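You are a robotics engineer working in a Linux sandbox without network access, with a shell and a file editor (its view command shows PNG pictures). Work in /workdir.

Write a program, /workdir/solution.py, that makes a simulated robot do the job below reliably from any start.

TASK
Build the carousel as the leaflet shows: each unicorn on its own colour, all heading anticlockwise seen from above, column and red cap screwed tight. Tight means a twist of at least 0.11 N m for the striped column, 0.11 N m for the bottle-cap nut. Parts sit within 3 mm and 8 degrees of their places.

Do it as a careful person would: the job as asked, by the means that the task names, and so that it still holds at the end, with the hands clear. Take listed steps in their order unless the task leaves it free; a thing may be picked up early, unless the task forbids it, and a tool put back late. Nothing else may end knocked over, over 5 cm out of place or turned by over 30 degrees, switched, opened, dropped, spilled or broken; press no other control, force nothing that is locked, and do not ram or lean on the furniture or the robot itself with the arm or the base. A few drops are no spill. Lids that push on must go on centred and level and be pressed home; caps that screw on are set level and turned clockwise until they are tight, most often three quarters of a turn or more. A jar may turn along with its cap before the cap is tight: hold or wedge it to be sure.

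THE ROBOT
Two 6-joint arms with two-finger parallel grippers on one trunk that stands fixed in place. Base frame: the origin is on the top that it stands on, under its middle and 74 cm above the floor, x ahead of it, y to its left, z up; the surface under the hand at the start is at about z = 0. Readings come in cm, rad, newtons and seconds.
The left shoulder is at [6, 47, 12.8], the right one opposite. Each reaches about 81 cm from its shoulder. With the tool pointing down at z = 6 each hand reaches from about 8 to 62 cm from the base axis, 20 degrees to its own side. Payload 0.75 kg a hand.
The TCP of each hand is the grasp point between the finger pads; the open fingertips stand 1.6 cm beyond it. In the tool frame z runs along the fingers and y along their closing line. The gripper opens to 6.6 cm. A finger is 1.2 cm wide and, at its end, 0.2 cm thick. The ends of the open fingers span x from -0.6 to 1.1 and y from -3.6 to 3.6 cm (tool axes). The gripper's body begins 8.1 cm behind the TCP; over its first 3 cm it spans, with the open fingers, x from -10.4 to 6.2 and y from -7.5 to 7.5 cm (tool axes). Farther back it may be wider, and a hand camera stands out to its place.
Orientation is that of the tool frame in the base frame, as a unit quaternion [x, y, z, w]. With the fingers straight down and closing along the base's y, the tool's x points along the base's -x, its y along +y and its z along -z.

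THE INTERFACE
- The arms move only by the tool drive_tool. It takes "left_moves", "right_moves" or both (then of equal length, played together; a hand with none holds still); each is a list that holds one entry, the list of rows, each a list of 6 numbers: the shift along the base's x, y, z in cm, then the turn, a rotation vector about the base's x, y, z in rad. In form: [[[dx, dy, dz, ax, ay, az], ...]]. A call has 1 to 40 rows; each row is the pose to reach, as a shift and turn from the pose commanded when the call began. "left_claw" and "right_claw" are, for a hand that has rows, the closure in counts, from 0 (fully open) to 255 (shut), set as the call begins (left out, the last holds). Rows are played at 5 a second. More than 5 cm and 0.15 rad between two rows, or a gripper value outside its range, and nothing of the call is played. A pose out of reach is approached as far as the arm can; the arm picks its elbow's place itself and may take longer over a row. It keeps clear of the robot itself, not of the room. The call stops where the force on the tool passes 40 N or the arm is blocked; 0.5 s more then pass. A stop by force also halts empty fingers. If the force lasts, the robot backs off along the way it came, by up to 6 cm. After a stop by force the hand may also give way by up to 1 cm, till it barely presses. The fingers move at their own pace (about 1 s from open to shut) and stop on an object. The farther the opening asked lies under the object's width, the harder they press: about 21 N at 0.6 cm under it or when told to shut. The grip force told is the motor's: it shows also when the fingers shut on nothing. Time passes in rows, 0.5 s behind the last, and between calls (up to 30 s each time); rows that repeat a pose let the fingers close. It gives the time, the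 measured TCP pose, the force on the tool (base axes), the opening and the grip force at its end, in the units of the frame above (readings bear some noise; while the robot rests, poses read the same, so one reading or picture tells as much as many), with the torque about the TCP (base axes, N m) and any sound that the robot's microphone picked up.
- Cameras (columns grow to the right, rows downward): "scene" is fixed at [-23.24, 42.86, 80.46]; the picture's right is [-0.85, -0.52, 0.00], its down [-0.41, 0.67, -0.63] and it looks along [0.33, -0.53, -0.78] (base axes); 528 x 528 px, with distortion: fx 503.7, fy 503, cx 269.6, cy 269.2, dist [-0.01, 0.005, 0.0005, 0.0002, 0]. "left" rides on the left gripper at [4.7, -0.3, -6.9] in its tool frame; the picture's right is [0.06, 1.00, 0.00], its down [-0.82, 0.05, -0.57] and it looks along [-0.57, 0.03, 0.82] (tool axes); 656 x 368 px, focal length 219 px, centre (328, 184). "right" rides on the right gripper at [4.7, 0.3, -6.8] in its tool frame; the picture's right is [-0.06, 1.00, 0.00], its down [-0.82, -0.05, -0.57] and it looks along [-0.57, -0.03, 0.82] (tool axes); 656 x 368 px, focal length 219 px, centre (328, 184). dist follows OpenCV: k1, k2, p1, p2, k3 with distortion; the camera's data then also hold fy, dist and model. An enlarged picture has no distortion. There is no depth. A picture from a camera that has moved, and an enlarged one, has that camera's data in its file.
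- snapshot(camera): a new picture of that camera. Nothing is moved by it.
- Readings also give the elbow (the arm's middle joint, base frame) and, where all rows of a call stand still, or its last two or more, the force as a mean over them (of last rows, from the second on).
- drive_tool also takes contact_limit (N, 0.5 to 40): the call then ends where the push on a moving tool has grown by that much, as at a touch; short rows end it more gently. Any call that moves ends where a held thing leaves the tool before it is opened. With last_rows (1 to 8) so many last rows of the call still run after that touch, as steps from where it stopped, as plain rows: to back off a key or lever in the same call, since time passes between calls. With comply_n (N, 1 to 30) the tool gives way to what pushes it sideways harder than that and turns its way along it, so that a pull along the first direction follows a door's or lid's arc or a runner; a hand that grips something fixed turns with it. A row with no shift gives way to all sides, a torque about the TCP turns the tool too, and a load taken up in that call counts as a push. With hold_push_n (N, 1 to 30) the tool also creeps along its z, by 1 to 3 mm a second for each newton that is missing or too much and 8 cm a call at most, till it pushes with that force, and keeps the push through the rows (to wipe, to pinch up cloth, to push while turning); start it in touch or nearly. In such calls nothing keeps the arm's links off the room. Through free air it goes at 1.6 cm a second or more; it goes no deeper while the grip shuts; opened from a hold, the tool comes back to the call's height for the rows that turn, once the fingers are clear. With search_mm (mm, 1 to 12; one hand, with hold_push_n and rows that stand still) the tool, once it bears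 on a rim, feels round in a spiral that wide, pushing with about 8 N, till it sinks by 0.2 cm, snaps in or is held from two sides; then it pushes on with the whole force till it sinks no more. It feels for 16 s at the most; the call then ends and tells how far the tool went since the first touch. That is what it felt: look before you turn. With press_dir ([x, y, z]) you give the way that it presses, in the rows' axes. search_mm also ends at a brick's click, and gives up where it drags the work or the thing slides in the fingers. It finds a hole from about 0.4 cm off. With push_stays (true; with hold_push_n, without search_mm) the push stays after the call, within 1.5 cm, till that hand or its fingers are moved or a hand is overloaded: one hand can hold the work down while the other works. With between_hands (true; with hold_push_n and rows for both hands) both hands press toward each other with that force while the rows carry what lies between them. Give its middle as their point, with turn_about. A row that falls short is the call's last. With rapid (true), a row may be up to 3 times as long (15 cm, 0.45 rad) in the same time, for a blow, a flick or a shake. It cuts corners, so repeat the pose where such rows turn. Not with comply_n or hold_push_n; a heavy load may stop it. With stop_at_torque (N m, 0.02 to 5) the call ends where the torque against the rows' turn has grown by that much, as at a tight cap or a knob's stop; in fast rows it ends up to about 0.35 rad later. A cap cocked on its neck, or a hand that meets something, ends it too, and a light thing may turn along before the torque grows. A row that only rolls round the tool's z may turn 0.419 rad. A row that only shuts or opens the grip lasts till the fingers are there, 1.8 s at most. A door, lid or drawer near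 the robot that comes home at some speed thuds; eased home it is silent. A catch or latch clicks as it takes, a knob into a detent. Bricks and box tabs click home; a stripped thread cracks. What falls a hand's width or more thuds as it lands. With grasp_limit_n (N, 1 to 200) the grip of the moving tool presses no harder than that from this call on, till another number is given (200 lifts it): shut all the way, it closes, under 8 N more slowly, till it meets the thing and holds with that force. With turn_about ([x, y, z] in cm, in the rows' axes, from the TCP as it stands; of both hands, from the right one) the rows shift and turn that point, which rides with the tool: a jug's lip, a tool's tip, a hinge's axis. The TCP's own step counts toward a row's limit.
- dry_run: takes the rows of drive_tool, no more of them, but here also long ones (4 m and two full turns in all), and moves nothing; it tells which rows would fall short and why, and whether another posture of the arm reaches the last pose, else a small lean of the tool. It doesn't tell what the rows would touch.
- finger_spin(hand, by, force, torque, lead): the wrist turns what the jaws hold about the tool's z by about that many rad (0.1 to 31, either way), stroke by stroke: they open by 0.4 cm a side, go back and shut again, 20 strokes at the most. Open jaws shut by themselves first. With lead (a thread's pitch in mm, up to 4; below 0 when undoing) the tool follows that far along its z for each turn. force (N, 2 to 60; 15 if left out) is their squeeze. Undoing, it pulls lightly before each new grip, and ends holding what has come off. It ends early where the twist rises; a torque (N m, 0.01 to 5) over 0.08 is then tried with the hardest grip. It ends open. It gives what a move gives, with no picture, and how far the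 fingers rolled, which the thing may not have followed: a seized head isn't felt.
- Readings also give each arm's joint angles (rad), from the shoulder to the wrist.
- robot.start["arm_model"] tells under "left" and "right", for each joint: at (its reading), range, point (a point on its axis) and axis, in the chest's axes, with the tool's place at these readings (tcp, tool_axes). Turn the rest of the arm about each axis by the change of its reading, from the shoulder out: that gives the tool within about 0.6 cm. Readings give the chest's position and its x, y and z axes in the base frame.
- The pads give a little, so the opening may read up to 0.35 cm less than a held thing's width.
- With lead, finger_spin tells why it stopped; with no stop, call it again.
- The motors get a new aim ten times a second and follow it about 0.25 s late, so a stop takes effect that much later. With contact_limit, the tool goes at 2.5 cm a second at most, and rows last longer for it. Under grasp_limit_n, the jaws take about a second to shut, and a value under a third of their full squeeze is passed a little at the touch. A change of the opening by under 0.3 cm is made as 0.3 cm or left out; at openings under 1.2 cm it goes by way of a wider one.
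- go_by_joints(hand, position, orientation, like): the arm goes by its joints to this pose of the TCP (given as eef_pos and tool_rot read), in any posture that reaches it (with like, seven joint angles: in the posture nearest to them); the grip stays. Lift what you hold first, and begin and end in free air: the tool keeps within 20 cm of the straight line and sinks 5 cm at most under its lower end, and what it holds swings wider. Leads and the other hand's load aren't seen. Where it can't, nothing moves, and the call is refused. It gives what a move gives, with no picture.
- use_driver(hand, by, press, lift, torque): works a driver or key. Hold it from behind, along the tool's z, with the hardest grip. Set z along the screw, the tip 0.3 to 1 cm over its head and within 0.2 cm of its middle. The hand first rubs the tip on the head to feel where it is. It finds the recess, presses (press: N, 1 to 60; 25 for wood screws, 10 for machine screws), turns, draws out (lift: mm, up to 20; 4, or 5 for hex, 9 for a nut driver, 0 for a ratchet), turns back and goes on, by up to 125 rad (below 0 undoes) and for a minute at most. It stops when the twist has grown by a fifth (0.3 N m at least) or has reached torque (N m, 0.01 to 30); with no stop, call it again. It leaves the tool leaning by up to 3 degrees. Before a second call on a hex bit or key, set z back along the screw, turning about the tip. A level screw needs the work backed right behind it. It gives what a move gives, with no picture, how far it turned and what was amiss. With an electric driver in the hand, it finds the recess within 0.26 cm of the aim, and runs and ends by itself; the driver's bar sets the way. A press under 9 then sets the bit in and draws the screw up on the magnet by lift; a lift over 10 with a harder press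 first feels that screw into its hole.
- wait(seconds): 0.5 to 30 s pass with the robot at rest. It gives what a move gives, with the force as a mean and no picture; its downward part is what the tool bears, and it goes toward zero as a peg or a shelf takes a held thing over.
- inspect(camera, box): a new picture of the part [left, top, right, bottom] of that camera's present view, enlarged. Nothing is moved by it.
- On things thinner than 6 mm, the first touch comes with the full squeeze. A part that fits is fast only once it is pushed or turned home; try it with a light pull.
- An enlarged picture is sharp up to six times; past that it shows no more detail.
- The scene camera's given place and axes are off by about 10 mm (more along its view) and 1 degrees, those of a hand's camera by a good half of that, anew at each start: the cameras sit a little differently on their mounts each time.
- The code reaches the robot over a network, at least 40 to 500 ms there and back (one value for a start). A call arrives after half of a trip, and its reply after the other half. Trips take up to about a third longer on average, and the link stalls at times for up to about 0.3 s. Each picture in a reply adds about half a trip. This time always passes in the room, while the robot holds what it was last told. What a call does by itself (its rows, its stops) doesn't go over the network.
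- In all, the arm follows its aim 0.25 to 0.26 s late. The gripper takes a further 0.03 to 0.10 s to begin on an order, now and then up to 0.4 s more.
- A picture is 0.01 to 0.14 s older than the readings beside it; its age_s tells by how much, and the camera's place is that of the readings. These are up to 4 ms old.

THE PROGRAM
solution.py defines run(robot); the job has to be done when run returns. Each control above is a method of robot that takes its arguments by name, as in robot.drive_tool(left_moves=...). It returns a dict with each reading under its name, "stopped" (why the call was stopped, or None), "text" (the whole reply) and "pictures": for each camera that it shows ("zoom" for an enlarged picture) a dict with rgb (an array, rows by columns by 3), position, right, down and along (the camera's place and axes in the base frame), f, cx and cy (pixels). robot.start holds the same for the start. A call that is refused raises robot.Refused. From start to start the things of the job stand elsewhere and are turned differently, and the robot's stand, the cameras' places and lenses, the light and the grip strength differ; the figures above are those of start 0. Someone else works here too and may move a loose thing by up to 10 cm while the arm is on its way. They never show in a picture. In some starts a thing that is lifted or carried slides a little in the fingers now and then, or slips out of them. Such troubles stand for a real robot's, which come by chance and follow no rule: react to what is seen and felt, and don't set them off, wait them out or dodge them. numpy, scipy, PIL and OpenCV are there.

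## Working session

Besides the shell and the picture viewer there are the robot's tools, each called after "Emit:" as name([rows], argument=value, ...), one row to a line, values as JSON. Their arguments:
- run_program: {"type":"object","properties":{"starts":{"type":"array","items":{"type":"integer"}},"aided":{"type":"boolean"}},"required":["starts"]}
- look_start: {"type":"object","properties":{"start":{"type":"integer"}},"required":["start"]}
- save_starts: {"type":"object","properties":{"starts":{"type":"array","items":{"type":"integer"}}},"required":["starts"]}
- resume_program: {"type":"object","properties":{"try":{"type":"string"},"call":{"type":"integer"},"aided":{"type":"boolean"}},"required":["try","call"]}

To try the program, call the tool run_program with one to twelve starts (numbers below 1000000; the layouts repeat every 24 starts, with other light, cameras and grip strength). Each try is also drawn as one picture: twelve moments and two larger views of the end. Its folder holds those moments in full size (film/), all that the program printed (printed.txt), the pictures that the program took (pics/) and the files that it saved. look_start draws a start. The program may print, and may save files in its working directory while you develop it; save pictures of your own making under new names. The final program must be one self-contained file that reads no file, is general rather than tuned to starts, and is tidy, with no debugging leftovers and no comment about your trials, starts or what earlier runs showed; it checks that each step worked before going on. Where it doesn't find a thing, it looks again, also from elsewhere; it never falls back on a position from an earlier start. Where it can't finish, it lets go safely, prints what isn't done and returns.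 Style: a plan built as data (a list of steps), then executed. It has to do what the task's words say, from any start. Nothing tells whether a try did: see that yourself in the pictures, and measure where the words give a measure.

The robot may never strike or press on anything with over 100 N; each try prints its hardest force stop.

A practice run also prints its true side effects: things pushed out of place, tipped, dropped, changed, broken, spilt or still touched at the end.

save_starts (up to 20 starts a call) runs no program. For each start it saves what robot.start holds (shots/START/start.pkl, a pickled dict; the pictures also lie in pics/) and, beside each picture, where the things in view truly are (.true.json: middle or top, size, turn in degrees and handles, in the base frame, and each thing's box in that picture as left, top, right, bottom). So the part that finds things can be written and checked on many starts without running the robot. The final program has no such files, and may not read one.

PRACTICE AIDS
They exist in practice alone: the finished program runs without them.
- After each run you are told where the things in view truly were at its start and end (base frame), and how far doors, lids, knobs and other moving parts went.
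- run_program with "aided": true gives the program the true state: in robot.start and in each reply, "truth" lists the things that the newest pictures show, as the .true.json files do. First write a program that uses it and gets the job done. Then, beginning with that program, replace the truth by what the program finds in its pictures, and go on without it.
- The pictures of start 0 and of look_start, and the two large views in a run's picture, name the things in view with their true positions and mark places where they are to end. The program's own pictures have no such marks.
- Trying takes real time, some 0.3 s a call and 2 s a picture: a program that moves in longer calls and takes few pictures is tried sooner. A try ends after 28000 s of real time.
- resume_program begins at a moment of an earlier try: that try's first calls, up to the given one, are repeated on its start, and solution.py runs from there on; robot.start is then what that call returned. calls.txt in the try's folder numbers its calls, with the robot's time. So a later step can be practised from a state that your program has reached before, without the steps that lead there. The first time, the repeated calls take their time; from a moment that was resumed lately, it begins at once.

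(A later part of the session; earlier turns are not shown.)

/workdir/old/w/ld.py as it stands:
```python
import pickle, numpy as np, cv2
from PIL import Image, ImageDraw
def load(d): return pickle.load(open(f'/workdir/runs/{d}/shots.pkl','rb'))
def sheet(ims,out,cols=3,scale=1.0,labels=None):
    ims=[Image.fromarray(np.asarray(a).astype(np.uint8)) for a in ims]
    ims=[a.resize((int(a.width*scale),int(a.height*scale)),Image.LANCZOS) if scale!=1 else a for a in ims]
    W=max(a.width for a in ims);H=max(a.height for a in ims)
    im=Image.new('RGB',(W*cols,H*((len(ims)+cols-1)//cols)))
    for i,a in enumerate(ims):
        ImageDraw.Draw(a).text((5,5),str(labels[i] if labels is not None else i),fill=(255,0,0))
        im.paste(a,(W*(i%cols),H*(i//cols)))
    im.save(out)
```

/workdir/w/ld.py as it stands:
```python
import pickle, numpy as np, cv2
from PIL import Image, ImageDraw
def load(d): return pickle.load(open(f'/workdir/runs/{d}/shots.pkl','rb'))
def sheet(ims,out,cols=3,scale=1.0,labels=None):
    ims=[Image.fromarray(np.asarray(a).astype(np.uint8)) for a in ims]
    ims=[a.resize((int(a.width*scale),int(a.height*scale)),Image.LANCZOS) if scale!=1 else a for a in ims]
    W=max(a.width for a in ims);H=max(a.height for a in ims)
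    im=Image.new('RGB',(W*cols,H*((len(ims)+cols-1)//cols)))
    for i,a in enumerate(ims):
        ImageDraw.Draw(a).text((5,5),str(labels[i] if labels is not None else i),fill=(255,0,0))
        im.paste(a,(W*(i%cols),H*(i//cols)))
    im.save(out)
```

```bash
cd /workdir/s; cat d_arm.py
```

```text
# ---------------------------------------------------------------- the arms

JOINTS = [0, 1, 3, 4, 5, 6]
OPEN = 6.6
ROLL = 2.8  # how far the wrist turns either way
STIFFNESS = 20000  # of the big joints, in N cm for each radian
LEAD = .125 / (2 * np.pi)  # the threads' way for each radian


def finger_outline(opening):
    """The edges of both fingers that the hand's camera sees, in the tool frame."""
    edges = []
    for sign in (-1, 1):
        near, far, root, back, heel = (np.array([x, sign * (y + opening / 2), z]) for x, y, z in (
            (.99, -.005, 1.61), (.031, -.018, 1.594), (-1.549, .426, -2.7), (.989, .193, 1.61), (1.557, 1.432, -1.2)))
        edges += [line(.9 * near + .1 * far, .1 * near + .9 * far, 14, (0, -sign, 0), 'black', 'lit', darker=1),
                  line(.97 * far + .03 * root, root, 40, (0, -sign, 0), 'black', 'lit', darker=1),
                  line(.97 * back + .03 * heel, heel, 40, (1, 0, 0), 'black', 'lit', darker=1)]
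    return edges


def cover_fingers(view, opening):
    """Masks the fingers in a view from their own hand, given in the tool frame."""
    corners = np.array([(.99, 0, 1.61), (.03, 0, 1.59), (-2.7, .75, -5.8), (-2.7, 20, -5.8), (1.8, 40, -2.3),
                        (1.8, 1.9, -2.3), (.99, .19, 1.61)]) + [0, opening / 2, 0]
    for sign in (-1, 1):
        uv = np.round(view.project(corners * [1, sign, 1])).clip(-30000, 30000).astype(np.int32)
        cv2.fillPoly(view.covered, [uv], 1)
        cv2.polylines(view.covered, [uv], True, 1, 5)


# The hand's convex pieces, each between two rectangles (x, x, y, y, z): finger, its root, rail, camera, motor, wrist.
HAND = np.array([((0, 1, 0, .2, TIP), (-2.7, 2.8, 0, 3.2, -6)), ((-2.7, 2.8, 0, 3.2, -6), (-2.7, 2.8, 0, 3.2, -8)),
                 ((-2.7, 2.7, -7.5, 7.5, -8.1), (-3.5, 3.5, -7.5, 7.5, -12)),
                 ((3.2, 6.2, -2.2, 2.2, -6.5), (3.2, 6.5, -2.2, 2.2, -11)),
                 ((-10.4, -3.5, -2.5, 2.5, -9), (-10.4, -3.5, -2.5, 2.5, -15)),
                 ((-3.5, 3.5, -3.5, 3.5, -12), (-3.5, 3.5, -3.5, 3.5, -23))])


def hand_pieces(opening):
    """Points that fill each piece of the hand."""
    pieces = [np.array([(x, y, z) for x0, x1, y0, y1, z in np.linspace(*piece, 4)
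                        for x in (x0, (x0 + x1) / 2, x1) for y in (y0, (y0 + y1) / 2, y1)]) for piece in HAND]
    return [(piece + [0, opening / 2, 0]) * [1, sign, 1] for piece in pieces[:2] for sign in (-1, 1)] + pieces[2:]


def hand_distance(X, opening):
    """How far points, given in the tool frame, lie from the hand."""
    x, y, z = X[:, 0], np.abs(X[:, 1]) - opening / 2 * (np.arange(len(HAND)) < 2)[:, None], X[:, 2]
    front, back = HAND.transpose(1, 2, 0)[..., None]
    x0, x1, y0, y1, z0 = front + (back - front) * ramp(z, front[4], back[4])
    return np.sqrt(((x - x.clip(x0, x1)) ** 2 + (y - y.clip(y0, y1)) ** 2 + (z - z0) ** 2).min(0))


class Arm:
    """One arm with its camera. Its poses are the true ones, as far as the flaws of its joints are known."""

    def __init__(self, robot, readings, side):
        self.robot, self.readings, self.side = robot, readings, side
        model = robot.start['arm_model'][side]
        chest = pose(readings['chest position'], np.transpose(readings['chest axes']))
        self.zero, self.limits = np.array(model['at'])[JOINTS], np.array(model['range'])[JOINTS]
        self.limits[3:5] = [-1.9, 1.9], [.3, self.limits[4, 1]]
        self.pivots = moved(chest, model['point'])[JOINTS]
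        self.axes = unit(np.array(model['axis'])[JOINTS] @ chest[:3, :3].T)
        self.home = chest @ pose(model['tcp'], Rotation.from_matrix(np.transpose(model['tool_axes'])).as_matrix())
        self.shoulder = self.pivots[1]
        self.flaws = np.zeros(12)  # each joint's offset, then its sag under load
        self.lens = View(robot.start['pictures'][side]).moved(inv(self.chain(self.q)[0]))  # in the tool frame
        self.sign = np.sign(self.shoulder[1])
        self.clockwise = np.sign(self.axes[5] @ self.home[:3, 2])  # the sense of the last joint
        self.tint = np.ones(3, np.float32)  # the camera's colour cast
        self.aim, self.trim = self.q, np.zeros(6)  # the joints' command, and how far off it they were found to rest
        self.cleared = {}  # what the robot has told about poses near its shoulder
        self.load, self.grip = None, None  # the part in the hand, and its pose in the tool frame

    def reading(self, name):
        return np.array(self.readings[f'{self.side}_{name}'])

    def call(self, control, **arguments):
        try:
            reply = getattr(self.robot, control)(**arguments)
        except self.robot.Refused as refusal:
            raise Trouble(f'the {self.side} arm refused: {refusal}') from None
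        self.readings.update({key: value for key, value in reply.items() if key != 'pictures'})
        if self.load:
            self.load.T = self.tool @ self.grip
        return reply

    def chain(self, q):
        """The tool's pose and Jacobian of a flawless arm."""
        T, pivots, axes = np.eye(4), np.zeros((6, 3)), np.zeros((6, 3))
        for i in range(6):
            pivots[i], axes[i] = moved(T, self.pivots[i]), T[:3, :3] @ self.axes[i]
            R = cv2.Rodrigues(axes[i] * (q[i] - self.zero[i]))[0]
            T = pose(pivots[i] - R @ pivots[i], R) @ T
        T = T @ self.home
        return T, np.r_[np.cross(axes, T[:3, 3] - pivots).T, axes.T]

    def bend(self, q):
        """By how much the joints stand off their readings."""
        T, J = self.chain(q)
        load = J.T @ np.r_[-UP, np.cross(T[:3, :3] @ [-1, 0, -12], -UP)] / 40
        return self.flaws[:6] + self.flaws[6:] * load

    def tool_at(self, q):
        return self.chain(q + self.bend(q))[0]

    @property
    def q(self):
        q = self.reading('joint angles')[JOINTS]
        T, J = self.chain(q)
        return q + np.linalg.lstsq(J[:3], self.reading('eef_pos') - T[:3, 3], rcond=.05)[0]

    @property
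    def tool(self):
        return self.tool_at(self.q)

    @property
    def opening(self):
        return float(self.reading('opening'))

    def holds(self, part):
        return max(.35 * part.width, part.width - .45) < self.opening < part.width + .25

    def solve(self, T, near=None):
        """The joint readings that put the tool at T, or None if it is out of reach."""
        wrist = moved(T, [0, 0, -norm(self.home[:3, 3] - self.pivots[4])]) - self.shoulder
        if norm(wrist) > norm(self.pivots[2] - self.shoulder) + norm(self.pivots[4] - self.pivots[2]) - .4:
            return None
        if near is None:
            was = self.pivots[4] - self.shoulder
            swing = wrap(np.arctan2(wrist[1], wrist[0]) - np.arctan2(was[1], was[0])) * self.axes[0, 2]
            q = np.array([self.zero[0] + swing, norm(wrist) / 30 - 1.5, 3.6 - norm(wrist) / 22, 0, 1.5, 0])
            q[5] = rotvec(inv(self.chain(q)[0]) @ T)[2] * self.clockwise
        else:
            q = near + self.bend(near)
        weights = np.repeat([1, 20], 3)
        for _ in range(40):
            there, J = self.chain(q)
            miss, J = gap_to(there, T) * weights, J * weights[:, None]
            if norm(miss) < .003:
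                q = q - self.bend(q - self.bend(q))
                q = wrap(q) if near is None else q
                within = q.clip(self.limits[:, 0] + .03, self.limits[:, 1] - .03)
                return within if (within == q)[:5].all() and abs(within[5] - q[5]) <= (0 if near is None else .06) else None
            step = np.linalg.solve(J.T @ J + .3 * np.eye(6), J.T @ miss)
            q += step * min(1, .4 / np.abs(step).max())
        return None

    def ease(self, q):
        """A mark for a posture: 0 for a comfortable one, less for one that is stretched or twisted."""
        return -float(3 * ramp(q[2], .7, .2) + ramp(abs(q[3]), .5, 1.8) + 2 * ramp(q[4], .7, .3) + ramp(q[4], 1.9, 2.2)
                      + ramp(abs(q[5]), .5, 3) + ramp(abs(q[5]), 2.8, 3))

    def clears_itself(self, T):
        """Whether the hand gets down to T without meeting the robot's own body."""
        key, q = T.round(1).tobytes(), self.solve(T)
        if key not in self.cleared and q[2] > 2.2:
            poses = [self.chain(p)[0] for p in np.linspace(self.aim, self.solve(raised(T, 7), q), 12)]
            rows = [gap_to(poses[0], there).tolist() for there in poses[1:] + [raised(self.chain(q)[0], -.7)]]
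            self.cleared[key] = f'{len(rows)} (' not in self.call('dry_run', **{f'{self.side}_moves': [rows]})['text']
        return self.cleared.get(key, True)

    def straight(self, q, T, pace=1.):
        """Joint readings along the straight way from q to T, or None."""
        start, path = self.tool_at(q), []
        gap = gap_to(start, T)
        n = int(max(norm(gap[:3]) / pace, norm(gap[3:]) / .1)) + 1
        for i in range(n):
            q = self.solve(between(start, T, (i + 1) / n), q)
            if q is None:
                return None
            path.append(q)
        return path

    def rows(self, a, b):
        """How many rows the way by the joints from a to b takes at full pace."""
        poses = [self.chain(q)[0] for q in np.linspace(a, b, 9)]
        gaps = np.array([gap_to(A, B) for A, B in zip(poses, poses[1:])])
        return int(8 * max(norm(gaps[:, :3]).max() / 3.5, norm(gaps[:, 3:]).max() / .115)) + 1

    def droop(self, q):
        """By how much the joints rest off their command, and the half width of their friction."""
        sag = np.array([0, .0155 + .016 * q[1], .0065, 0, 0, 0])
        return sag + self.trim, np.array([.003, .006 + .6 * sag[1], .007, .003, .005, .004])

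    def anchor(self):
        """Gives the arm a known command that leaves it where it is."""
        self.trim *= 0
        aim = self.q - self.droop(self.q)[0]
        T = self.chain(aim)[0]
        with suppress(Trouble):
            self.call('go_by_joints', hand=self.side, position=T[:3, 3].tolist(), like=self.reading('joint angles').tolist(),
                      orientation=Rotation.from_matrix(T[:3, :3]).as_quat().tolist())
            self.aim = aim

    def steps(self, a, b):
        """The joint commands that lead from a to b in rows of a length that is allowed."""
        gap = gap_to(self.chain(a)[0], self.chain(b)[0])
        rows = abs(b[5] - a[5]) / .4 if (a[:5] == b[:5]).all() else max(norm(gap[:3]) / 4.7, norm(gap[3:]) / .145)
        return np.linspace(a, b, int(rows) + 2)[1:]

    def command(self, aims, opening=None, **options):
        """Plays a list of joint commands. Tells why it was stopped, if it was."""
        if opening is not None:
            options[f'{self.side}_claw'] = int(round(255 * (1 - min(opening, OPEN) / OPEN)))
        aims = [aim for a, b in zip([self.aim, *aims], aims) for aim in self.steps(a, b)]
        for first in range(0, len(aims), 24):
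            start, batch = self.chain(self.aim)[0], aims[first:first + 24]
            rows = [gap_to(start, self.chain(aim)[0]).tolist() for aim in batch]
            stopped, self.aim = self.call('drive_tool', **{f'{self.side}_moves': [rows]}, **options)['stopped'], batch[-1]
            if stopped:
                self.aim = self.q
                self.anchor()
            if self.load and not self.holds(self.load):
                raise Trouble(f'the {self.load.name} slipped out of the {self.side} hand')
            if stopped:
                return stopped

    def play(self, path, **options):
        """Moves along a list of joint readings, with the joints' sag and friction made up for."""
        path = [self.q, *path, path[-1]]
        steps = np.diff(path[:-1], axis=0)
        aims = []
        for q, step in zip(path, [steps[0], *steps, steps[-1]]):
            sag, friction = self.droop(q)
            aims.append(q - sag + .9 * friction * np.clip(step / (.2 * np.abs(step[:5]).max() + .0003), -1, 1))
        return self.command(aims + [path[-1] - sag], **options)

    def way_to(self, *poses, pace=1.):
        path = [self.q]
        for T in poses:
            leg = self.straight(path[-1], T, pace)
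            if leg is None:
                raise Trouble(f'the {self.side} hand cannot reach that far')
            path += leg
        return path[1:]

    def slide(self, T, pace=1., **options):
        return self.play(self.way_to(T, pace=pace), **options)

    def settle(self, T, within=.12, rise=1.):
        """Comes down to T through free air, again and again until it rests near enough."""
        path = self.way_to(T)
        for _ in range(5):
            if self.play(path):
                raise Trouble(f'the {self.side} hand met something')
            self.trim = np.clip(self.trim + .7 * (self.q - path[-1]), -.02, .02)
            miss = norm(gap_to(self.tool, T) * [1, 1, .5, 5, 5, 2])
            if miss < within:
                break
            if miss > .8:
                self.anchor()
            top = self.straight(path[-1], raised(T, rise), 2) or path
            aside = np.maximum(.012 - np.abs(top[-1] - path[-1]), 0) * np.sign(self.q - path[-1])
            path = [path[-1] + share * (top[-1] - path[-1] + aside) for share in (.5, 1, .75, .5, .25, 0)]
        if norm(gap_to(self.tool, T)[:3]) > .7:
            raise Trouble(f'the {self.side} hand does not get to its place')

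    def set_opening(self, opening):
        if abs(opening - self.opening) > .1:
            self.command([self.aim] * (5 if abs(opening - self.opening) > 2.5 else 3), opening)

    def wind_back(self):
        """Turns the last joint alone anticlockwise, as far as it goes."""
        self.command([np.r_[self.aim[:5], -self.clockwise * ROLL]])

    def circling(self, axis, turns, push):
        """Leans down with push (N), and gives the commands that then turn the hand clockwise about an upright axis."""
        path, start = [self.q], self.tool
        for turn in turns:
            path.append(self.solve(pose(axis - turn * LEAD * UP, -turn * UP) @ pose(-axis) @ start, path[-1]))
            if path[-1] is None:
                raise Trouble(f'the {self.side} hand cannot turn that far')
        self.trim *= 0
        aims = np.array(path) - self.droop(path[0])[0] - push * self.chain(path[0])[1][2] / STIFFNESS
        self.command(list(np.linspace(self.aim, aims[0], 4)[1:]))
        return list(aims[2:])

    def relax(self):
        self.command([self.q - self.droop(self.q)[0]] * 2)

    def spin(self, axis, push):
        """Turns as far as the wrist goes. Tells whether the twist rose before that."""
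        angle = max(ROLL - self.clockwise * self.q[5], .1)
        stopped = self.command(self.circling(axis, np.linspace(0, angle, int(angle / .14) + 2), push), stop_at_torque=.1)
        self.relax()
        return bool(stopped)

    def wring(self, axis, push, wanted):
        """Turns on in small steps until the wrist bears the twist wanted. Gives the most that it bore twice running."""
        twists = [0]
        for aim in self.circling(axis, np.arange(0, 1.2, .05), push):
            self.command([aim] * 2)
            twists.append(-self.reading('wrist_torque') @ self.tool[:3, 2])
            if min(twists[-2:]) > wanted:
                break
        self.relax()
        return np.minimum(twists[1:], twists[:-1]).max()

    def aimed(self, point, yaw, elevation, distance, off=20):
        """The tool pose from which the camera looks down at a point, off degrees beside the fingers' direction."""
        T, slope = hand_pose((0, 0, 0), yaw, 90 - elevation - off), np.radians(elevation)
        eye = point - distance * (bearing(yaw) * np.cos(slope) - UP * np.sin(slope))
        return shifted(T, eye - moved(T, self.lens.T[:3, 3]))

    def heading(self, point):
        """The yaw of the way from the shoulder to a point."""
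        return np.degrees(np.arctan2(point[1] - self.shoulder[1], point[0] - self.shoulder[0]))

    def body(self):
        """Points on the hand and the forearm."""
        tool = self.tool
        forearm = np.linspace(moved(tool, [0, 0, -20]), self.reading('elbow'), 10)
        return np.concatenate([moved(tool, piece) for piece in hand_pieces(self.opening)]
                              + [forearm + 3 * way for way in np.r_[np.eye(3), -np.eye(3)]])

    def picture(self, box=None):
        """A picture whose camera pose is given in the tool frame, as mounted by design."""
        if box is None:
            view = View(self.call('snapshot', camera=self.side)['pictures'][self.side])
        else:
            view = View(self.call('inspect', camera=self.side, box=[int(round(b)) for b in box])['pictures']['zoom'])
        return view.moved(inv(self.chain(self.q)[0]))

    def find_mount(self):
        """Works out from the fingers' outlines how the camera really sits on the hand."""
        self.set_opening(OPEN)
        self.lens = self.picture()
        middle = self.lens.project([0, 0, 0])
        shots = [(self.lens, self.opening)]
        for opening in (4.5, 2.5):
            self.set_opening(opening)
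            shots.append((self.picture(np.r_[middle - [131, 74], middle + [131, 74]]), self.opening))
        fits = [Fit([self.lens], lambda eye: finger_outline(shots[0][1]), pose((x, y, z)), (.5, .01))
                for x in (-.7, 0, .7) for y in (-.7, 0, .7) for z in (-.4, .4)]
        best = max(fits, key=lambda fit: fit.support)
        x = np.r_[best.T[:3, 3], rotvec(best.T)]
        for reach in (4, 2):
            finds = [find_edges(view, finger_outline(opening), pose(x[:3], x[3:]), reach)[0] for view, opening in shots]

            def misses(x):
                return np.concatenate([x / np.repeat([.45, .01], 3)] + [
                    ((uv - view.project(moved(pose(x[:3], x[3:]), X))) * normal).sum(1) / .4
                    for (view, _), (X, uv, normal, _) in zip(shots, finds)])
            x = least_squares(misses, x, loss='soft_l1').x
        self.lens = self.lens.moved(inv(pose(x[:3], x[3:])))
        cover_fingers(self.lens, OPEN)
        return best.share

    def look(self, at=None):
        """A view in the base frame with the fingers masked, enlarged to the points given."""
        tool, box = self.tool, None
        if at is not None:
            size = np.array(self.lens.covered.shape[::-1])
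            uv = self.lens.project(moved(inv(tool), at)).clip(0, size)
            span = np.maximum(uv.max(0) - uv.min(0), size / 5)
            span = size * (span / size).max()
            corner = ((uv.max(0) + uv.min(0) - span) / 2).clip(0, size - span)
            box = np.r_[corner, corner + span] if span[0] < .9 * size[0] else None
        view = self.picture(box)
        view.T, view.image = self.lens.T, view.image / self.tint
        cover_fingers(view, self.opening)
        view.arm, view.q = self, self.q
        return view.moved(tool)
```

```bash
cd /workdir/w; cat vv.py; cat lb.py; python3 vv.py 0.75 3 053_start53/0 053_start53/1 053_start53/2 053_start53/3 053_start53/4 053_start53/5 2>&1 | tail -3
```

```text
exec(open('/workdir/w/lb.py').read())
# vv.py scale cols run/idx[:names] ...
ims=[]; L=[]; DD={}
for a in sys.argv[3:]:
    r,_,a=a.partition('/'); i,_,n=a.partition(':')
    if r not in DD: DD[r]=load(os.path.basename(sorted(glob.glob(f'/workdir/runs/{r}' if '_' in r else f'/workdir/runs/*_start{r}'))[-1]))
    D=DD[r]
    if n: im,t=overlay(D,int(i),n.split(','),mask=False)
    else: im,t=D['shots'][int(i)]['rgb'],i
    ims.append(im); L.append(r+'/'+t)
sheet(ims,'a.png',int(sys.argv[2]),float(sys.argv[1]),L)
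import os,sys,pickle,glob
os.chdir('/workdir/w')
for f in sorted(glob.glob('/workdir/s/[a-z]_*.py')): exec(compile(open(f).read(),f,'exec'))
from ld import load,sheet
def r2(x,n=2): return np.round(np.asarray(x,float),n).tolist()
def show(T): return f'{r2(T[:3,3])} yaw {yaw_of(T):.1f} tilt {r2(np.degrees(T[:2,2]),1)}'
def view_of(s):
    if 'position' in s: return View(s)
    v=View.__new__(View); v.image=s['rgb'].astype(np.float32); v.focal=s['f']; v.centre=s['c']; v.T=s['T']; v.maps={}
    v.covered=np.unpackbits(s['covered'])[:v.image[...,0].size].reshape(v.image.shape[:2]); v.q=s.get('q'); return v
def truth(L,name):
    if isinstance(L,dict): L=L['start']['truth']
    return [x for x in L if name in x['name']][0]
def draw(view,outline,T,k=1,mask=False,reach=3):
    im=view.image.copy()
    if mask: im[view.covered>0]=im[view.covered>0]*.6+[0,0,80]
    im=cv2.resize(im.clip(0,255).astype(np.uint8),None,fx=k,fy=k,interpolation=cv2.INTER_CUBIC)
    if outline is None: return im
    E=outline(view.eye(T))
    dot=lambda u,c,r:cv2.circle(im,tuple(np.round(((u+.5)*k-.5)*16).astype(int)),r,c,-1,cv2.LINE_AA,4)
    for e in E:
        for u in view.project(moved(T,e.X[e.shown])):
            if np.abs(u).max()<5000: dot(u,(255,0,0),14)
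    for u in find_edges(view,E,T,reach)[0][1]: dot(u,(0,255,0),10)
    return im
class Stub:
    def __init__(s,D,k=0):
        s.start=dict(D['start'],pictures=pickle.load(open(f'/workdir/shots/{k}/start.pkl','rb'))['pictures'])
def cell_of(D):
    c=Cell(Stub(D))
    for a in c.arms:
        sh=[s for s in D['shots'] if s['side']==a.side]
        if sh: a.lens.T=sh[-1]['lens']; a.flaws=sh[-1]['flaws']
    return c
def load2(d): return pickle.load(open(f'/workdir/runs/{d}/shots2.pkl','rb'))
TN={'spacer':'spacer','cap':'nut','deck':'carousel deck','canopy':'striped canopy','column':'column','base':'carousel base'}
def true_pose(D,part):
    t=truth(D,TN.get(part.name) or part.colour+' carousel'); c=np.array(t['centre']); h=t['size'][2]
    return yawed(t['yaw']-90*(part.name=='deck'),c-[0,0,h/2]),t
def job_of(D,s=None):
    c=Job(Stub(D)); s=s or D['shots'][-1]
    for p in c.parts: p.T=s["parts"][p.name]; p.held=p.name in s.get('held',[])
    c.built=[part_of(c,n) for n in s.get('built',['base'])]
    return c
def part_of(c,name): return [p for p in c.parts if p.name.startswith(name)][0]
def overlay(D,i,names,mask=True,k=1,reach=.6):
    """fits each named part alone and draws it"""
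    s=D['shots'][i]; c=job_of(D,s); v=view_of(s); E=[]; txt=str(i)
    for n in names:
        p=part_of(c,n); o=c.outline([p],p.T); f=Fit([v],o,p.T,(.5,p.slack),reach); txt+=f' {n} {f.share:.2f} {f.support:.0f}'
        E+=[e.moved(f.T) for e in o(v.eye(f.T))]
    return draw(v,lambda e:E,pose(),k,mask),txt
```

```bash
cd /workdir/s; cat b_vis.py; sed -n 1,140p c_parts.py
```

```text
# ---------------------------------------------------------------- pictures

# Middle and half width of the hue (degrees), least and most saturation there, and its fall for each degree more.
PAINTS = {'wood': (39, 15, .26, .56, .014), 'yellow': (54, 12, .47, 1, .014), 'gold': (36, 3, .7, 1, 0),
          'green': (132, 22, .24, 1, 0), 'blue': (202, 14, .26, 1, 0), 'purple': (285, 23, .21, 1, 0),
          'pink': (337, 17, .2, .56, 0), 'red': (3, 9, .56, 1, 0), 'ribs': (2, 12, .25, 1, 0), 'horn': (39, 10, .66, 1, 0)}


def likeness(rgb, paints):
    """How well colours fit any of the named paints, from 0 to 1. A leading '!' asks for none of them."""
    if paints == 'any':
        return np.ones(rgb.shape[:-1], np.float32)
    hsv = cv2.cvtColor(np.ascontiguousarray(rgb, np.float32).reshape(-1, 1, 3), cv2.COLOR_RGB2HSV)
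    h, s, v = np.moveaxis(hsv.reshape(rgb.shape), -1, 0)
    best = np.zeros_like(h)
    for name in paints.lstrip('!').split():
        if name == 'grey':
            match = ramp(s, .32, .18)
        elif name == 'white':
            match = ramp(s, .32, .18) * ramp(v, 50, 80)
        elif name == 'lit':
            match = ramp(v, 55, 75)
        elif name == 'black':
            match = ramp(v, 135, 95) * ramp(s * v, 45, 25)
        else:
            hue, half, least, most, fall = PAINTS[name]
            off = (h - hue + 180) % 360 - 180
            match = (ramp(np.abs(off), half + 5, half) * ramp(v, 12, 28)
                     * ramp(s + fall * off, least - .08, least + .02) * ramp(s + fall * off, most + .1, most))
        best = np.maximum(best, match)
    return 1 - best if paints[0] == '!' else best


class View:
    """A picture, its camera's pose, and a mask of what is covered in it."""

    def __init__(self, picture):
        self.image = picture['rgb'].astype(np.float32)
        self.focal, self.centre = picture['f'], np.array([picture['cx'], picture['cy']]) - .5
        axes = Rotation.from_matrix(np.c_[picture['right'], picture['down'], picture['along']])
        self.T = pose(picture['position'], axes.as_matrix())
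        self.covered = np.zeros(self.image.shape[:2], np.uint8)
        self.maps = {}

    def moved(self, T):
        other = copy.copy(self)
        other.T, other.covered = T @ self.T, self.covered.copy()
        return other

    def halved(self):
        if 'half' not in self.maps:
            self.maps['half'] = cv2.pyrDown(self.image), {}
        other = copy.copy(self)
        (other.image, other.maps), other.covered = self.maps['half'], self.covered[::2, ::2]
        other.focal, other.centre = self.focal / 2, self.centre / 2
        return other

    def eye(self, T):
        """The camera's place in the frame T."""
        return moved(inv(T), self.T[:3, 3])

    def project(self, X):
        d = moved(inv(self.T), X)
        return self.centre + self.focal * d[..., :2] / np.maximum(d[..., 2:], .02)

    def cover(self, points):
        """Masks the convex body that these points span."""
        points = points[moved(inv(self.T), points)[:, 2] > .3]
        if len(points) > 2:
            hull = cv2.convexHull(np.round(self.project(points)).clip(-30000, 30000).astype(np.int32))
            cv2.fillConvexPoly(self.covered, hull, 1)
            cv2.polylines(self.covered, [hull], True, 1, 5)

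    def pixels(self, uv):
        height, width = self.covered.shape
        return (uv[..., 1] + .5).clip(0, height - 1).astype(int), (uv[..., 0] + .5).clip(0, width - 1).astype(int)

    def sees(self, uv, margin=2):
        inside = (uv > margin) & (uv < np.array(self.covered.shape[::-1]) - 1 - margin)
        return inside[..., 0] & inside[..., 1] & (self.covered[self.pixels(uv)] == 0)

    def sample(self, uv):
        return cv2.remap(self.image, uv.astype(np.float32), None, cv2.INTER_CUBIC,
                         borderMode=cv2.BORDER_REPLICATE).clip(0, 255)

    def paint(self, paints, spread=0):
        """The likeness of each pixel to these paints, at its best within so many pixels."""
        if (paints, spread) not in self.maps:
            if spread:
                found = cv2.dilate(cv2.blur(self.paint(paints), (2, 2)), np.ones((2 * spread + 1,) * 2, np.uint8))
            elif paints[0] == '!':
                found = 1 - self.paint(paints[1:])
            elif paints == 'hole':
                value = cv2.GaussianBlur(self.image.max(2), (0, 0), .6)
                around = cv2.morphologyEx(value, cv2.MORPH_CLOSE, np.ones((int(self.focal / 9) | 1,) * 2, np.uint8))
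                found = ramp(value / (around + 1), .8, .5)
            else:
                found = likeness(self.image, paints)
            self.maps[paints, spread] = found
        return self.maps[paints, spread]


class Edge:
    """Points of an outline, the step from each to the next, the way out of it, and the paints on its two sides."""

    def __init__(self, X, along, out, inside='any', outside='any', shown=True, weight=1., darker=0):
        self.X, self.along, self.out = X, np.broadcast_to(along, X.shape), np.broadcast_to(out, X.shape)
        self.kind = inside, outside, weight, darker
        self.shown = np.ones(len(X), bool) & shown

    def moved(self, T):
        return Edge(moved(T, self.X), self.along @ T[:3, :3].T, self.out @ T[:3, :3].T, *self.kind[:2], self.shown, *self.kind[2:])

    def facing(self, eye, sign=1, least=0.):
        self.shown &= sign * (unit(eye - self.X) * self.out).sum(1) > least
        return self


def merged(edges):
    """The shown points of these edges, as one edge of each kind."""
    return [Edge(*(np.concatenate([getattr(edge, name)[edge.shown] for edge in edges if edge.kind == kind])
                   for name in ('X', 'along', 'out')), *kind[:2], True, *kind[2:])
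            for kind in dict.fromkeys(edge.kind for edge in edges)]


def circle(radius, z, n, *paints, arc=(0, 2 * np.pi), **more):
    u = ring(n, *arc)
    return Edge(u * radius + z * UP, np.cross(UP, u) * radius * (arc[1] - arc[0]) / n, u, *paints, **more)


def line(a, b, n, out, *paints, **more):
    a, b = np.asarray(a, float), np.asarray(b, float)
    return Edge(a + np.outer((np.arange(n) + .5) / n, b - a), (b - a) / n, np.asarray(out, float), *paints, **more)


def flanks(radius, low, high, eye, n, *paints, **more):
    """The two sides of an upright cylinder, as the eye sees them."""
    distance = max(norm(eye[:2]), 1e-6)
    spread = np.arccos(min(radius / distance, 1))
    ways = [bearing(np.degrees(np.arctan2(eye[1], eye[0]) + sign * spread)) for sign in (-1, 1)]
    return [line(u * radius + low * UP, u * radius + high * UP, n, u, *paints, shown=distance > 1.3 * radius, **more)
            for u in ways]


def rounded_rim(radius, z, rounding, eye, n, *paints, **more):
    """The upper rim of a cylinder with a rounded edge, where it is a silhouette."""
    u = ring(n)
    core = u * (radius - rounding) + (z - rounding) * UP
    outward, upward = ((eye - core) * u).sum(1), eye[2] - core[:, 2]
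    slope = np.arctan2(upward, outward) - np.arccos(np.minimum(rounding / np.hypot(outward, upward), 1))
    normal = u * np.cos(slope)[:, None] + np.outer(np.sin(slope), UP)
    return Edge(core + rounding * normal, np.cross(UP, u) * radius * 2 * np.pi / n, normal, *paints,
                shown=(slope > 0) & (slope < np.pi / 2), **more)


def find_edges(view, edges, T, reach):
    """Seeks the picture's edge across each outline point, up to reach pixels away.

    Gives the points, their finds, normals and weights, and the weight of all that was sought."""
    across = np.arange(-int(reach) - 4, int(reach) + 4.1, .5)
    found, sought = [(np.zeros((0, 3)), np.zeros((0, 2)), np.zeros((0, 2)), np.zeros(0))], 0.
    for edge in merged(edges):
        inside, outside, weight, darker = edge.kind
        uv = view.project(moved(T, edge.X))
        use = view.sees(uv, 3)
        if not use.any():
            continue
        X, uv = edge.X[use], uv[use]
        tangent = view.project(moved(T, X + .1 * edge.along[use])) - uv
        weight, tangent = weight * np.minimum(norm(tangent) / .3, 1), unit(tangent)
        normal = tangent[:, ::-1] * [1, -1]
        normal[((view.project(moved(T, X + .01 * edge.out[use])) - uv) * normal).sum(1) < 0] *= -1
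        spots = uv[:, None] + across[:, None] * normal[:, None]
        profile = sum(view.sample(spots + k * tangent[:, None]) for k in (-1, 0, 1)) / 3
        change = np.roll(profile, -2, 1) - np.roll(profile, 2, 1)
        light = change.mean(2)
        strength = np.sqrt(light ** 2 + 2 * ((change - light[..., None]) ** 2).sum(2))
        score = np.sqrt(ramp(strength / (profile.mean(2) + 30), .03, .25))
        score *= np.roll(likeness(profile, inside), 4, 1) * np.roll(likeness(profile, outside), -4, 1)
        score *= (strength >= np.roll(strength, 1, 1)) & (strength >= np.roll(strength, -1, 1))
        score *= (darker * light >= 0) & (np.abs(across) <= reach) & view.sees(spots)
        row, best = np.arange(len(X)), np.argmax(score * np.exp(-.7 * (across / reach) ** 2), 1).clip(1, len(across) - 2)
        before, peak, after = (strength[row, best + k] for k in (-1, 0, 1))
        offset = across[best] + np.clip(.25 * (before - after) / np.minimum(before - 2 * peak + after, -1e-3), -.25, .25)
        good = score[row, best] > .2
        sought += weight.sum()
        found.append((X[good], (uv + offset[:, None] * normal)[good], normal[good], (weight * score[row, best])[good]))
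    return [np.concatenate(column) for column in zip(*found)], sought


class Fit:
    """The pose within reach of a guess that puts an outline on the pictures' edges.

    slack is the spread of the guess along and about its own axes (cm, rad). share tells how much of the visible
    outline lies on edges, and support how much outline that is."""

    def __init__(self, views, outline, guess, slack, reach=.6):
        prior = np.diag(1 / np.r_[np.broadcast_to(slack[0], 3), np.broadcast_to(slack[1], 3)] ** 2)
        T, rounds_left = guess, 2
        while rounds_left:
            finds, widest = [], 0
            for view in views:
                edges = outline(view.eye(T))
                pixels = reach * view.focal / np.median(norm(np.concatenate([edge.X for edge in edges]) - view.eye(T)))
                widest = max(widest, pixels)
                while pixels > 9:
                    view, pixels = view.halved(), pixels / 2
                finds.append((view, max(pixels, 2.5), *find_edges(view, edges, T, max(pixels, 2.5))))
            for turn in range(4):
                off = inv(guess) @ T
                H, b, self.support = prior.copy(), -prior @ np.r_[off[:3, 3], rotvec(off)], 0.
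                for view, pixels, (X, uv, normal, weight), _ in finds:
                    seen, scale = inv(view.T) @ T, max(.5, pixels / (1 + 1.3 * turn))
                    d = moved(seen, X)
                    miss = ((uv - view.project(moved(T, X))) * normal).sum(1)
                    G = np.c_[normal, -(normal * d[:, :2]).sum(1) / d[:, 2]] * (view.focal / d[:, 2:]) @ seen[:3, :3]
                    J = np.c_[G, np.cross(X, G)]
                    w = weight / (1 + (miss / scale) ** 2) ** 2 / (2 * scale) ** 2
                    H += J.T @ (J * w[:, None])
                    b += J.T @ (w * miss)
                    self.support += weight[np.abs(miss) < 1.2].sum()
                step = np.linalg.solve(H, b)
                T = T @ pose(step[:3], step[3:])
            rounds_left -= widest < 4
            reach *= .6
        self.T, self.spread = T, np.sqrt(np.diag(np.linalg.inv(H)))
        self.sought = sum(find[3] for find in finds)
        self.share = self.support / max(self.sought, 1)
        self.merit = self.support * self.share


def best_fit(views, outline, guesses, slack, reach, enough):
    """The fit from the first guess that is good enough, or else the best. A later guess has to be clearly better."""
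    fits = []
    for guess in guesses:
        fits.append(Fit(views, outline, guess, slack, reach))
        if fits[-1].share > enough:
            break
    return max(fits, key=lambda fit: fit.merit * (1.15 if fit is fits[0] else 1))


# ---------------------------------------------------------------- the parts
# Each has its origin in the middle of its underside. level is where that lies in the finished carousel.

COLOURS = ['pink', 'yellow', 'green', 'blue', 'purple']  # the deck's fields, anticlockwise
STUD = .39
TIP = 1.6  # the fingertips, beyond the grasp point
SQUASH = .7  # how much thinner a unicorn looks between the fingers
OWN_SHRINK = .12  # keeps a part from hiding its own outline
FLOOR, SLOT_RADIUS, SLOT_TOP = .44, 5.605, 1.61  # on the deck


def rings(n, *sizes):
    return np.concatenate([ring(n) * radius + z * UP for radius, z in sizes])


def stud_outline(low, top, eye):
    end = circle(.29, top, 16, '!wood').facing(eye, -1, .2)
    return flanks(STUD, low + .3, top - .2, eye, 20, '!wood') + [end]


def bore_outline(top):
    return [circle(.44, top - .11, 20, darker=1), circle(.56, top, 20, 'wood', 'wood', weight=.3)]


class Part:
    """A round part made of upright cylinders: radius, bottom, top, and the place of the axis if it is off the middle."""
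    name, solids, level, turns, lean = '', [], 0., [0], .03
    thread = 0.  # how far it screws down
    flat, play = False, (.35, (.06, .06, .03))  # play: how far off its pose in the fingers may be
    feel, bite = [(0, -.8)], .35  # its way in (to the side, up) from where it begins to engage; how deep it must get
    asides = [0]  # how far to the side the hand goes for a look at it
    width, hold, pitches = 0., (0, 0, 0), [0]  # between the pads; the pad's point that meets the axis, and how high

    def __init__(self):
        self.T, self.held = None, False
        self.cylinders = [(solid + (0, 0))[:5] for solid in self.solids]
        self.skin = np.concatenate([ring(int(7 + 4 * r)) * r + [x, y, z] for r, low, high, x, y in self.cylinders
                                    for z in np.linspace(low, high, int((high - low) / (1 + r / 2)) + 2)])

    @property
    def size(self):
        return np.ptp(self.skin, axis=0).max()

    @property
    def broad(self):
        return self.size > 13

    @property
    def slack(self):
        """How far off a guess of its turn may be, about each of its axes."""
        return np.array([self.lean, self.lean, .3 if len(self.turns) > 1 else .001])

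    @property
    def place(self):
        return self.T[:3, 3]

    def frame(self, margin=1.):
        """Points around the part, for a picture to take in."""
        return moved(self.T, self.skin + margin * np.sign(self.skin - self.skin.mean(0)))

    def grasp(self, yaw, pitch=0):
        """A tool pose, in the part's frame, for taking it."""
        x, z, height = self.hold
        return hand_pose(height * UP, yaw, pitch) @ pose((-x, 0, -z))

    def grasps(self):
        return [self.grasp(yaw, pitch) for pitch in self.pitches for yaw in range(0, 360, 8)]

    def clearance(self, grasp):
        """How far above this grasp the fingertips clear the part."""
        return max(self.skin[:, 2].max() - grasp[2, 3] + TIP, 2.5)

    def squared(self, grip):
        """The pose in the tool frame that the shutting fingers push the part into."""
        z = unit(grip[:3, 2] * [1, 0, 1])
        x = unit(np.cross(grip[:3, 1] * [not self.flat, 1, not self.flat], z))
        return pose(grip[:3, 3] * [1, 0, 1], np.c_[x, np.cross(z, x), z])

    def distance(self, X):
        """How far points lie outside the part."""
        sides = np.array([(norm(X[:, :2] - [x, y]) - r, np.maximum(low - X[:, 2], X[:, 2] - high))
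                          for r, low, high, x, y in self.cylinders])
        return (np.linalg.norm(sides.clip(0), axis=1) + sides.max(1).clip(None, 0)).min(0)

    def hides(self, X, eye, shrink=0.):
        """Whether the part stands between points and the eye."""
        way, hidden = eye - X, np.zeros(len(X), bool)
        rise = np.where(np.abs(way[:, 2]) < 1e-6, 1e-6, way[:, 2])
        for r, low, high, x, y in self.cylinders:
            enter, leave = np.sort([(low + shrink - X[:, 2]) / rise, (high - shrink - X[:, 2]) / rise], axis=0).clip(0, 1)
            off = X[:, :2] - [x, y]
            nearest = np.clip(-(off * way[:, :2]).sum(1) / (norm(way[:, :2]) ** 2 + 1e-9), enter, leave)
            hidden |= (leave > enter) & (norm(off + way[:, :2] * nearest[:, None]) < r - shrink)
        return hidden

    def outline(self, eye):
        edges = merged(self.edges(eye))
        hidden = self.hides(np.concatenate([edge.X for edge in edges]), eye, OWN_SHRINK)
        for edge, gone in zip(edges, np.split(hidden, np.cumsum([len(edge.X) for edge in edges]))):
            edge.shown &= ~gone
        return edges


class Base(Part):
    name, solids = 'base', [(8, 0, 1.8), (7.7, 1.8, 2.2), (7.18, 2.2, 2.7), (6.9, 2.7, 3.03), (STUD + .15, 3.03, 7.6)]
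    spots = [(rings(6, (3, 3), (6, 3)), 'wood', 1), (rings(16, (7.4, 2.2)), 'wood', 1), (rings(20, (9.2, 1.5)), '!wood', .85)]

    def edges(self, eye):
        upper = rounded_rim(7.18, 3.03, .44, eye, 90, 'wood', '!wood')
        behind = upper.X + (upper.X - eye) * ((upper.X[:, 2] - 2.1) / (eye[2] - upper.X[:, 2]))[:, None]
        upper.shown &= norm(behind[:, :2]) > 8
        return [rounded_rim(8, 2.2, .445, eye, 90, 'wood', '!wood'), upper,
                circle(7.18, 2.2, 70, 'wood', 'wood', weight=.3).facing(eye, 1, .3),
                circle(STUD, 3.03, 12, '!wood', 'wood', weight=.5).facing(eye)] + stud_outline(3.03, 7.6, eye)

    def outline(self, eye):
        edges = self.edges(eye)
        for edge in edges[:3]:
            edge.shown &= ~self.hides(edge.X, eye, OWN_SHRINK)
        return edges


class Spacer(Part):
    name, solids, level, lean = 'spacer', [(1.3, 0, 1.4)], 3.03, .3
    width, hold, pitches = 2.6, (.35, 1, .95), [0, 15, 30]
    spots = [(rings(6, (.2, 1.25)), 'hole', .9), (rings(10, (.95, 1.4)), 'wood', 1), (rings(10, (.95, 1.4)), '!hole', .9)]

    def edges(self, eye):
        return [circle(1.3, 1.4, 50, 'wood'), circle(1.3, 0, 50, 'wood', weight=.4).facing(eye, 1, .1),
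                *flanks(1.3, .1, 1.3, eye, 8, 'wood'), *bore_outline(1.4)]


class Deck(Part):
    name, level, turns = 'deck', 4.43, range(0, 360, 15)
    width, hold, pitches = 2.8, (.35, 1, 1.45), [0, 15]
    solids = [(7, 0, FLOOR), (1.4, FLOOR, 2)] + [
        (.56, FLOOR, SLOT_TOP, *moved(yawed(72 * k), [SLOT_RADIUS, y, 0])[:2]) for k in range(5) for y in (-.35, .35)]
    spots = [(np.array([r * bearing(72 * k + a) + FLOOR * UP for r in (2.8, 5.9) for a in (-22, 22)]), colour, 1)
```

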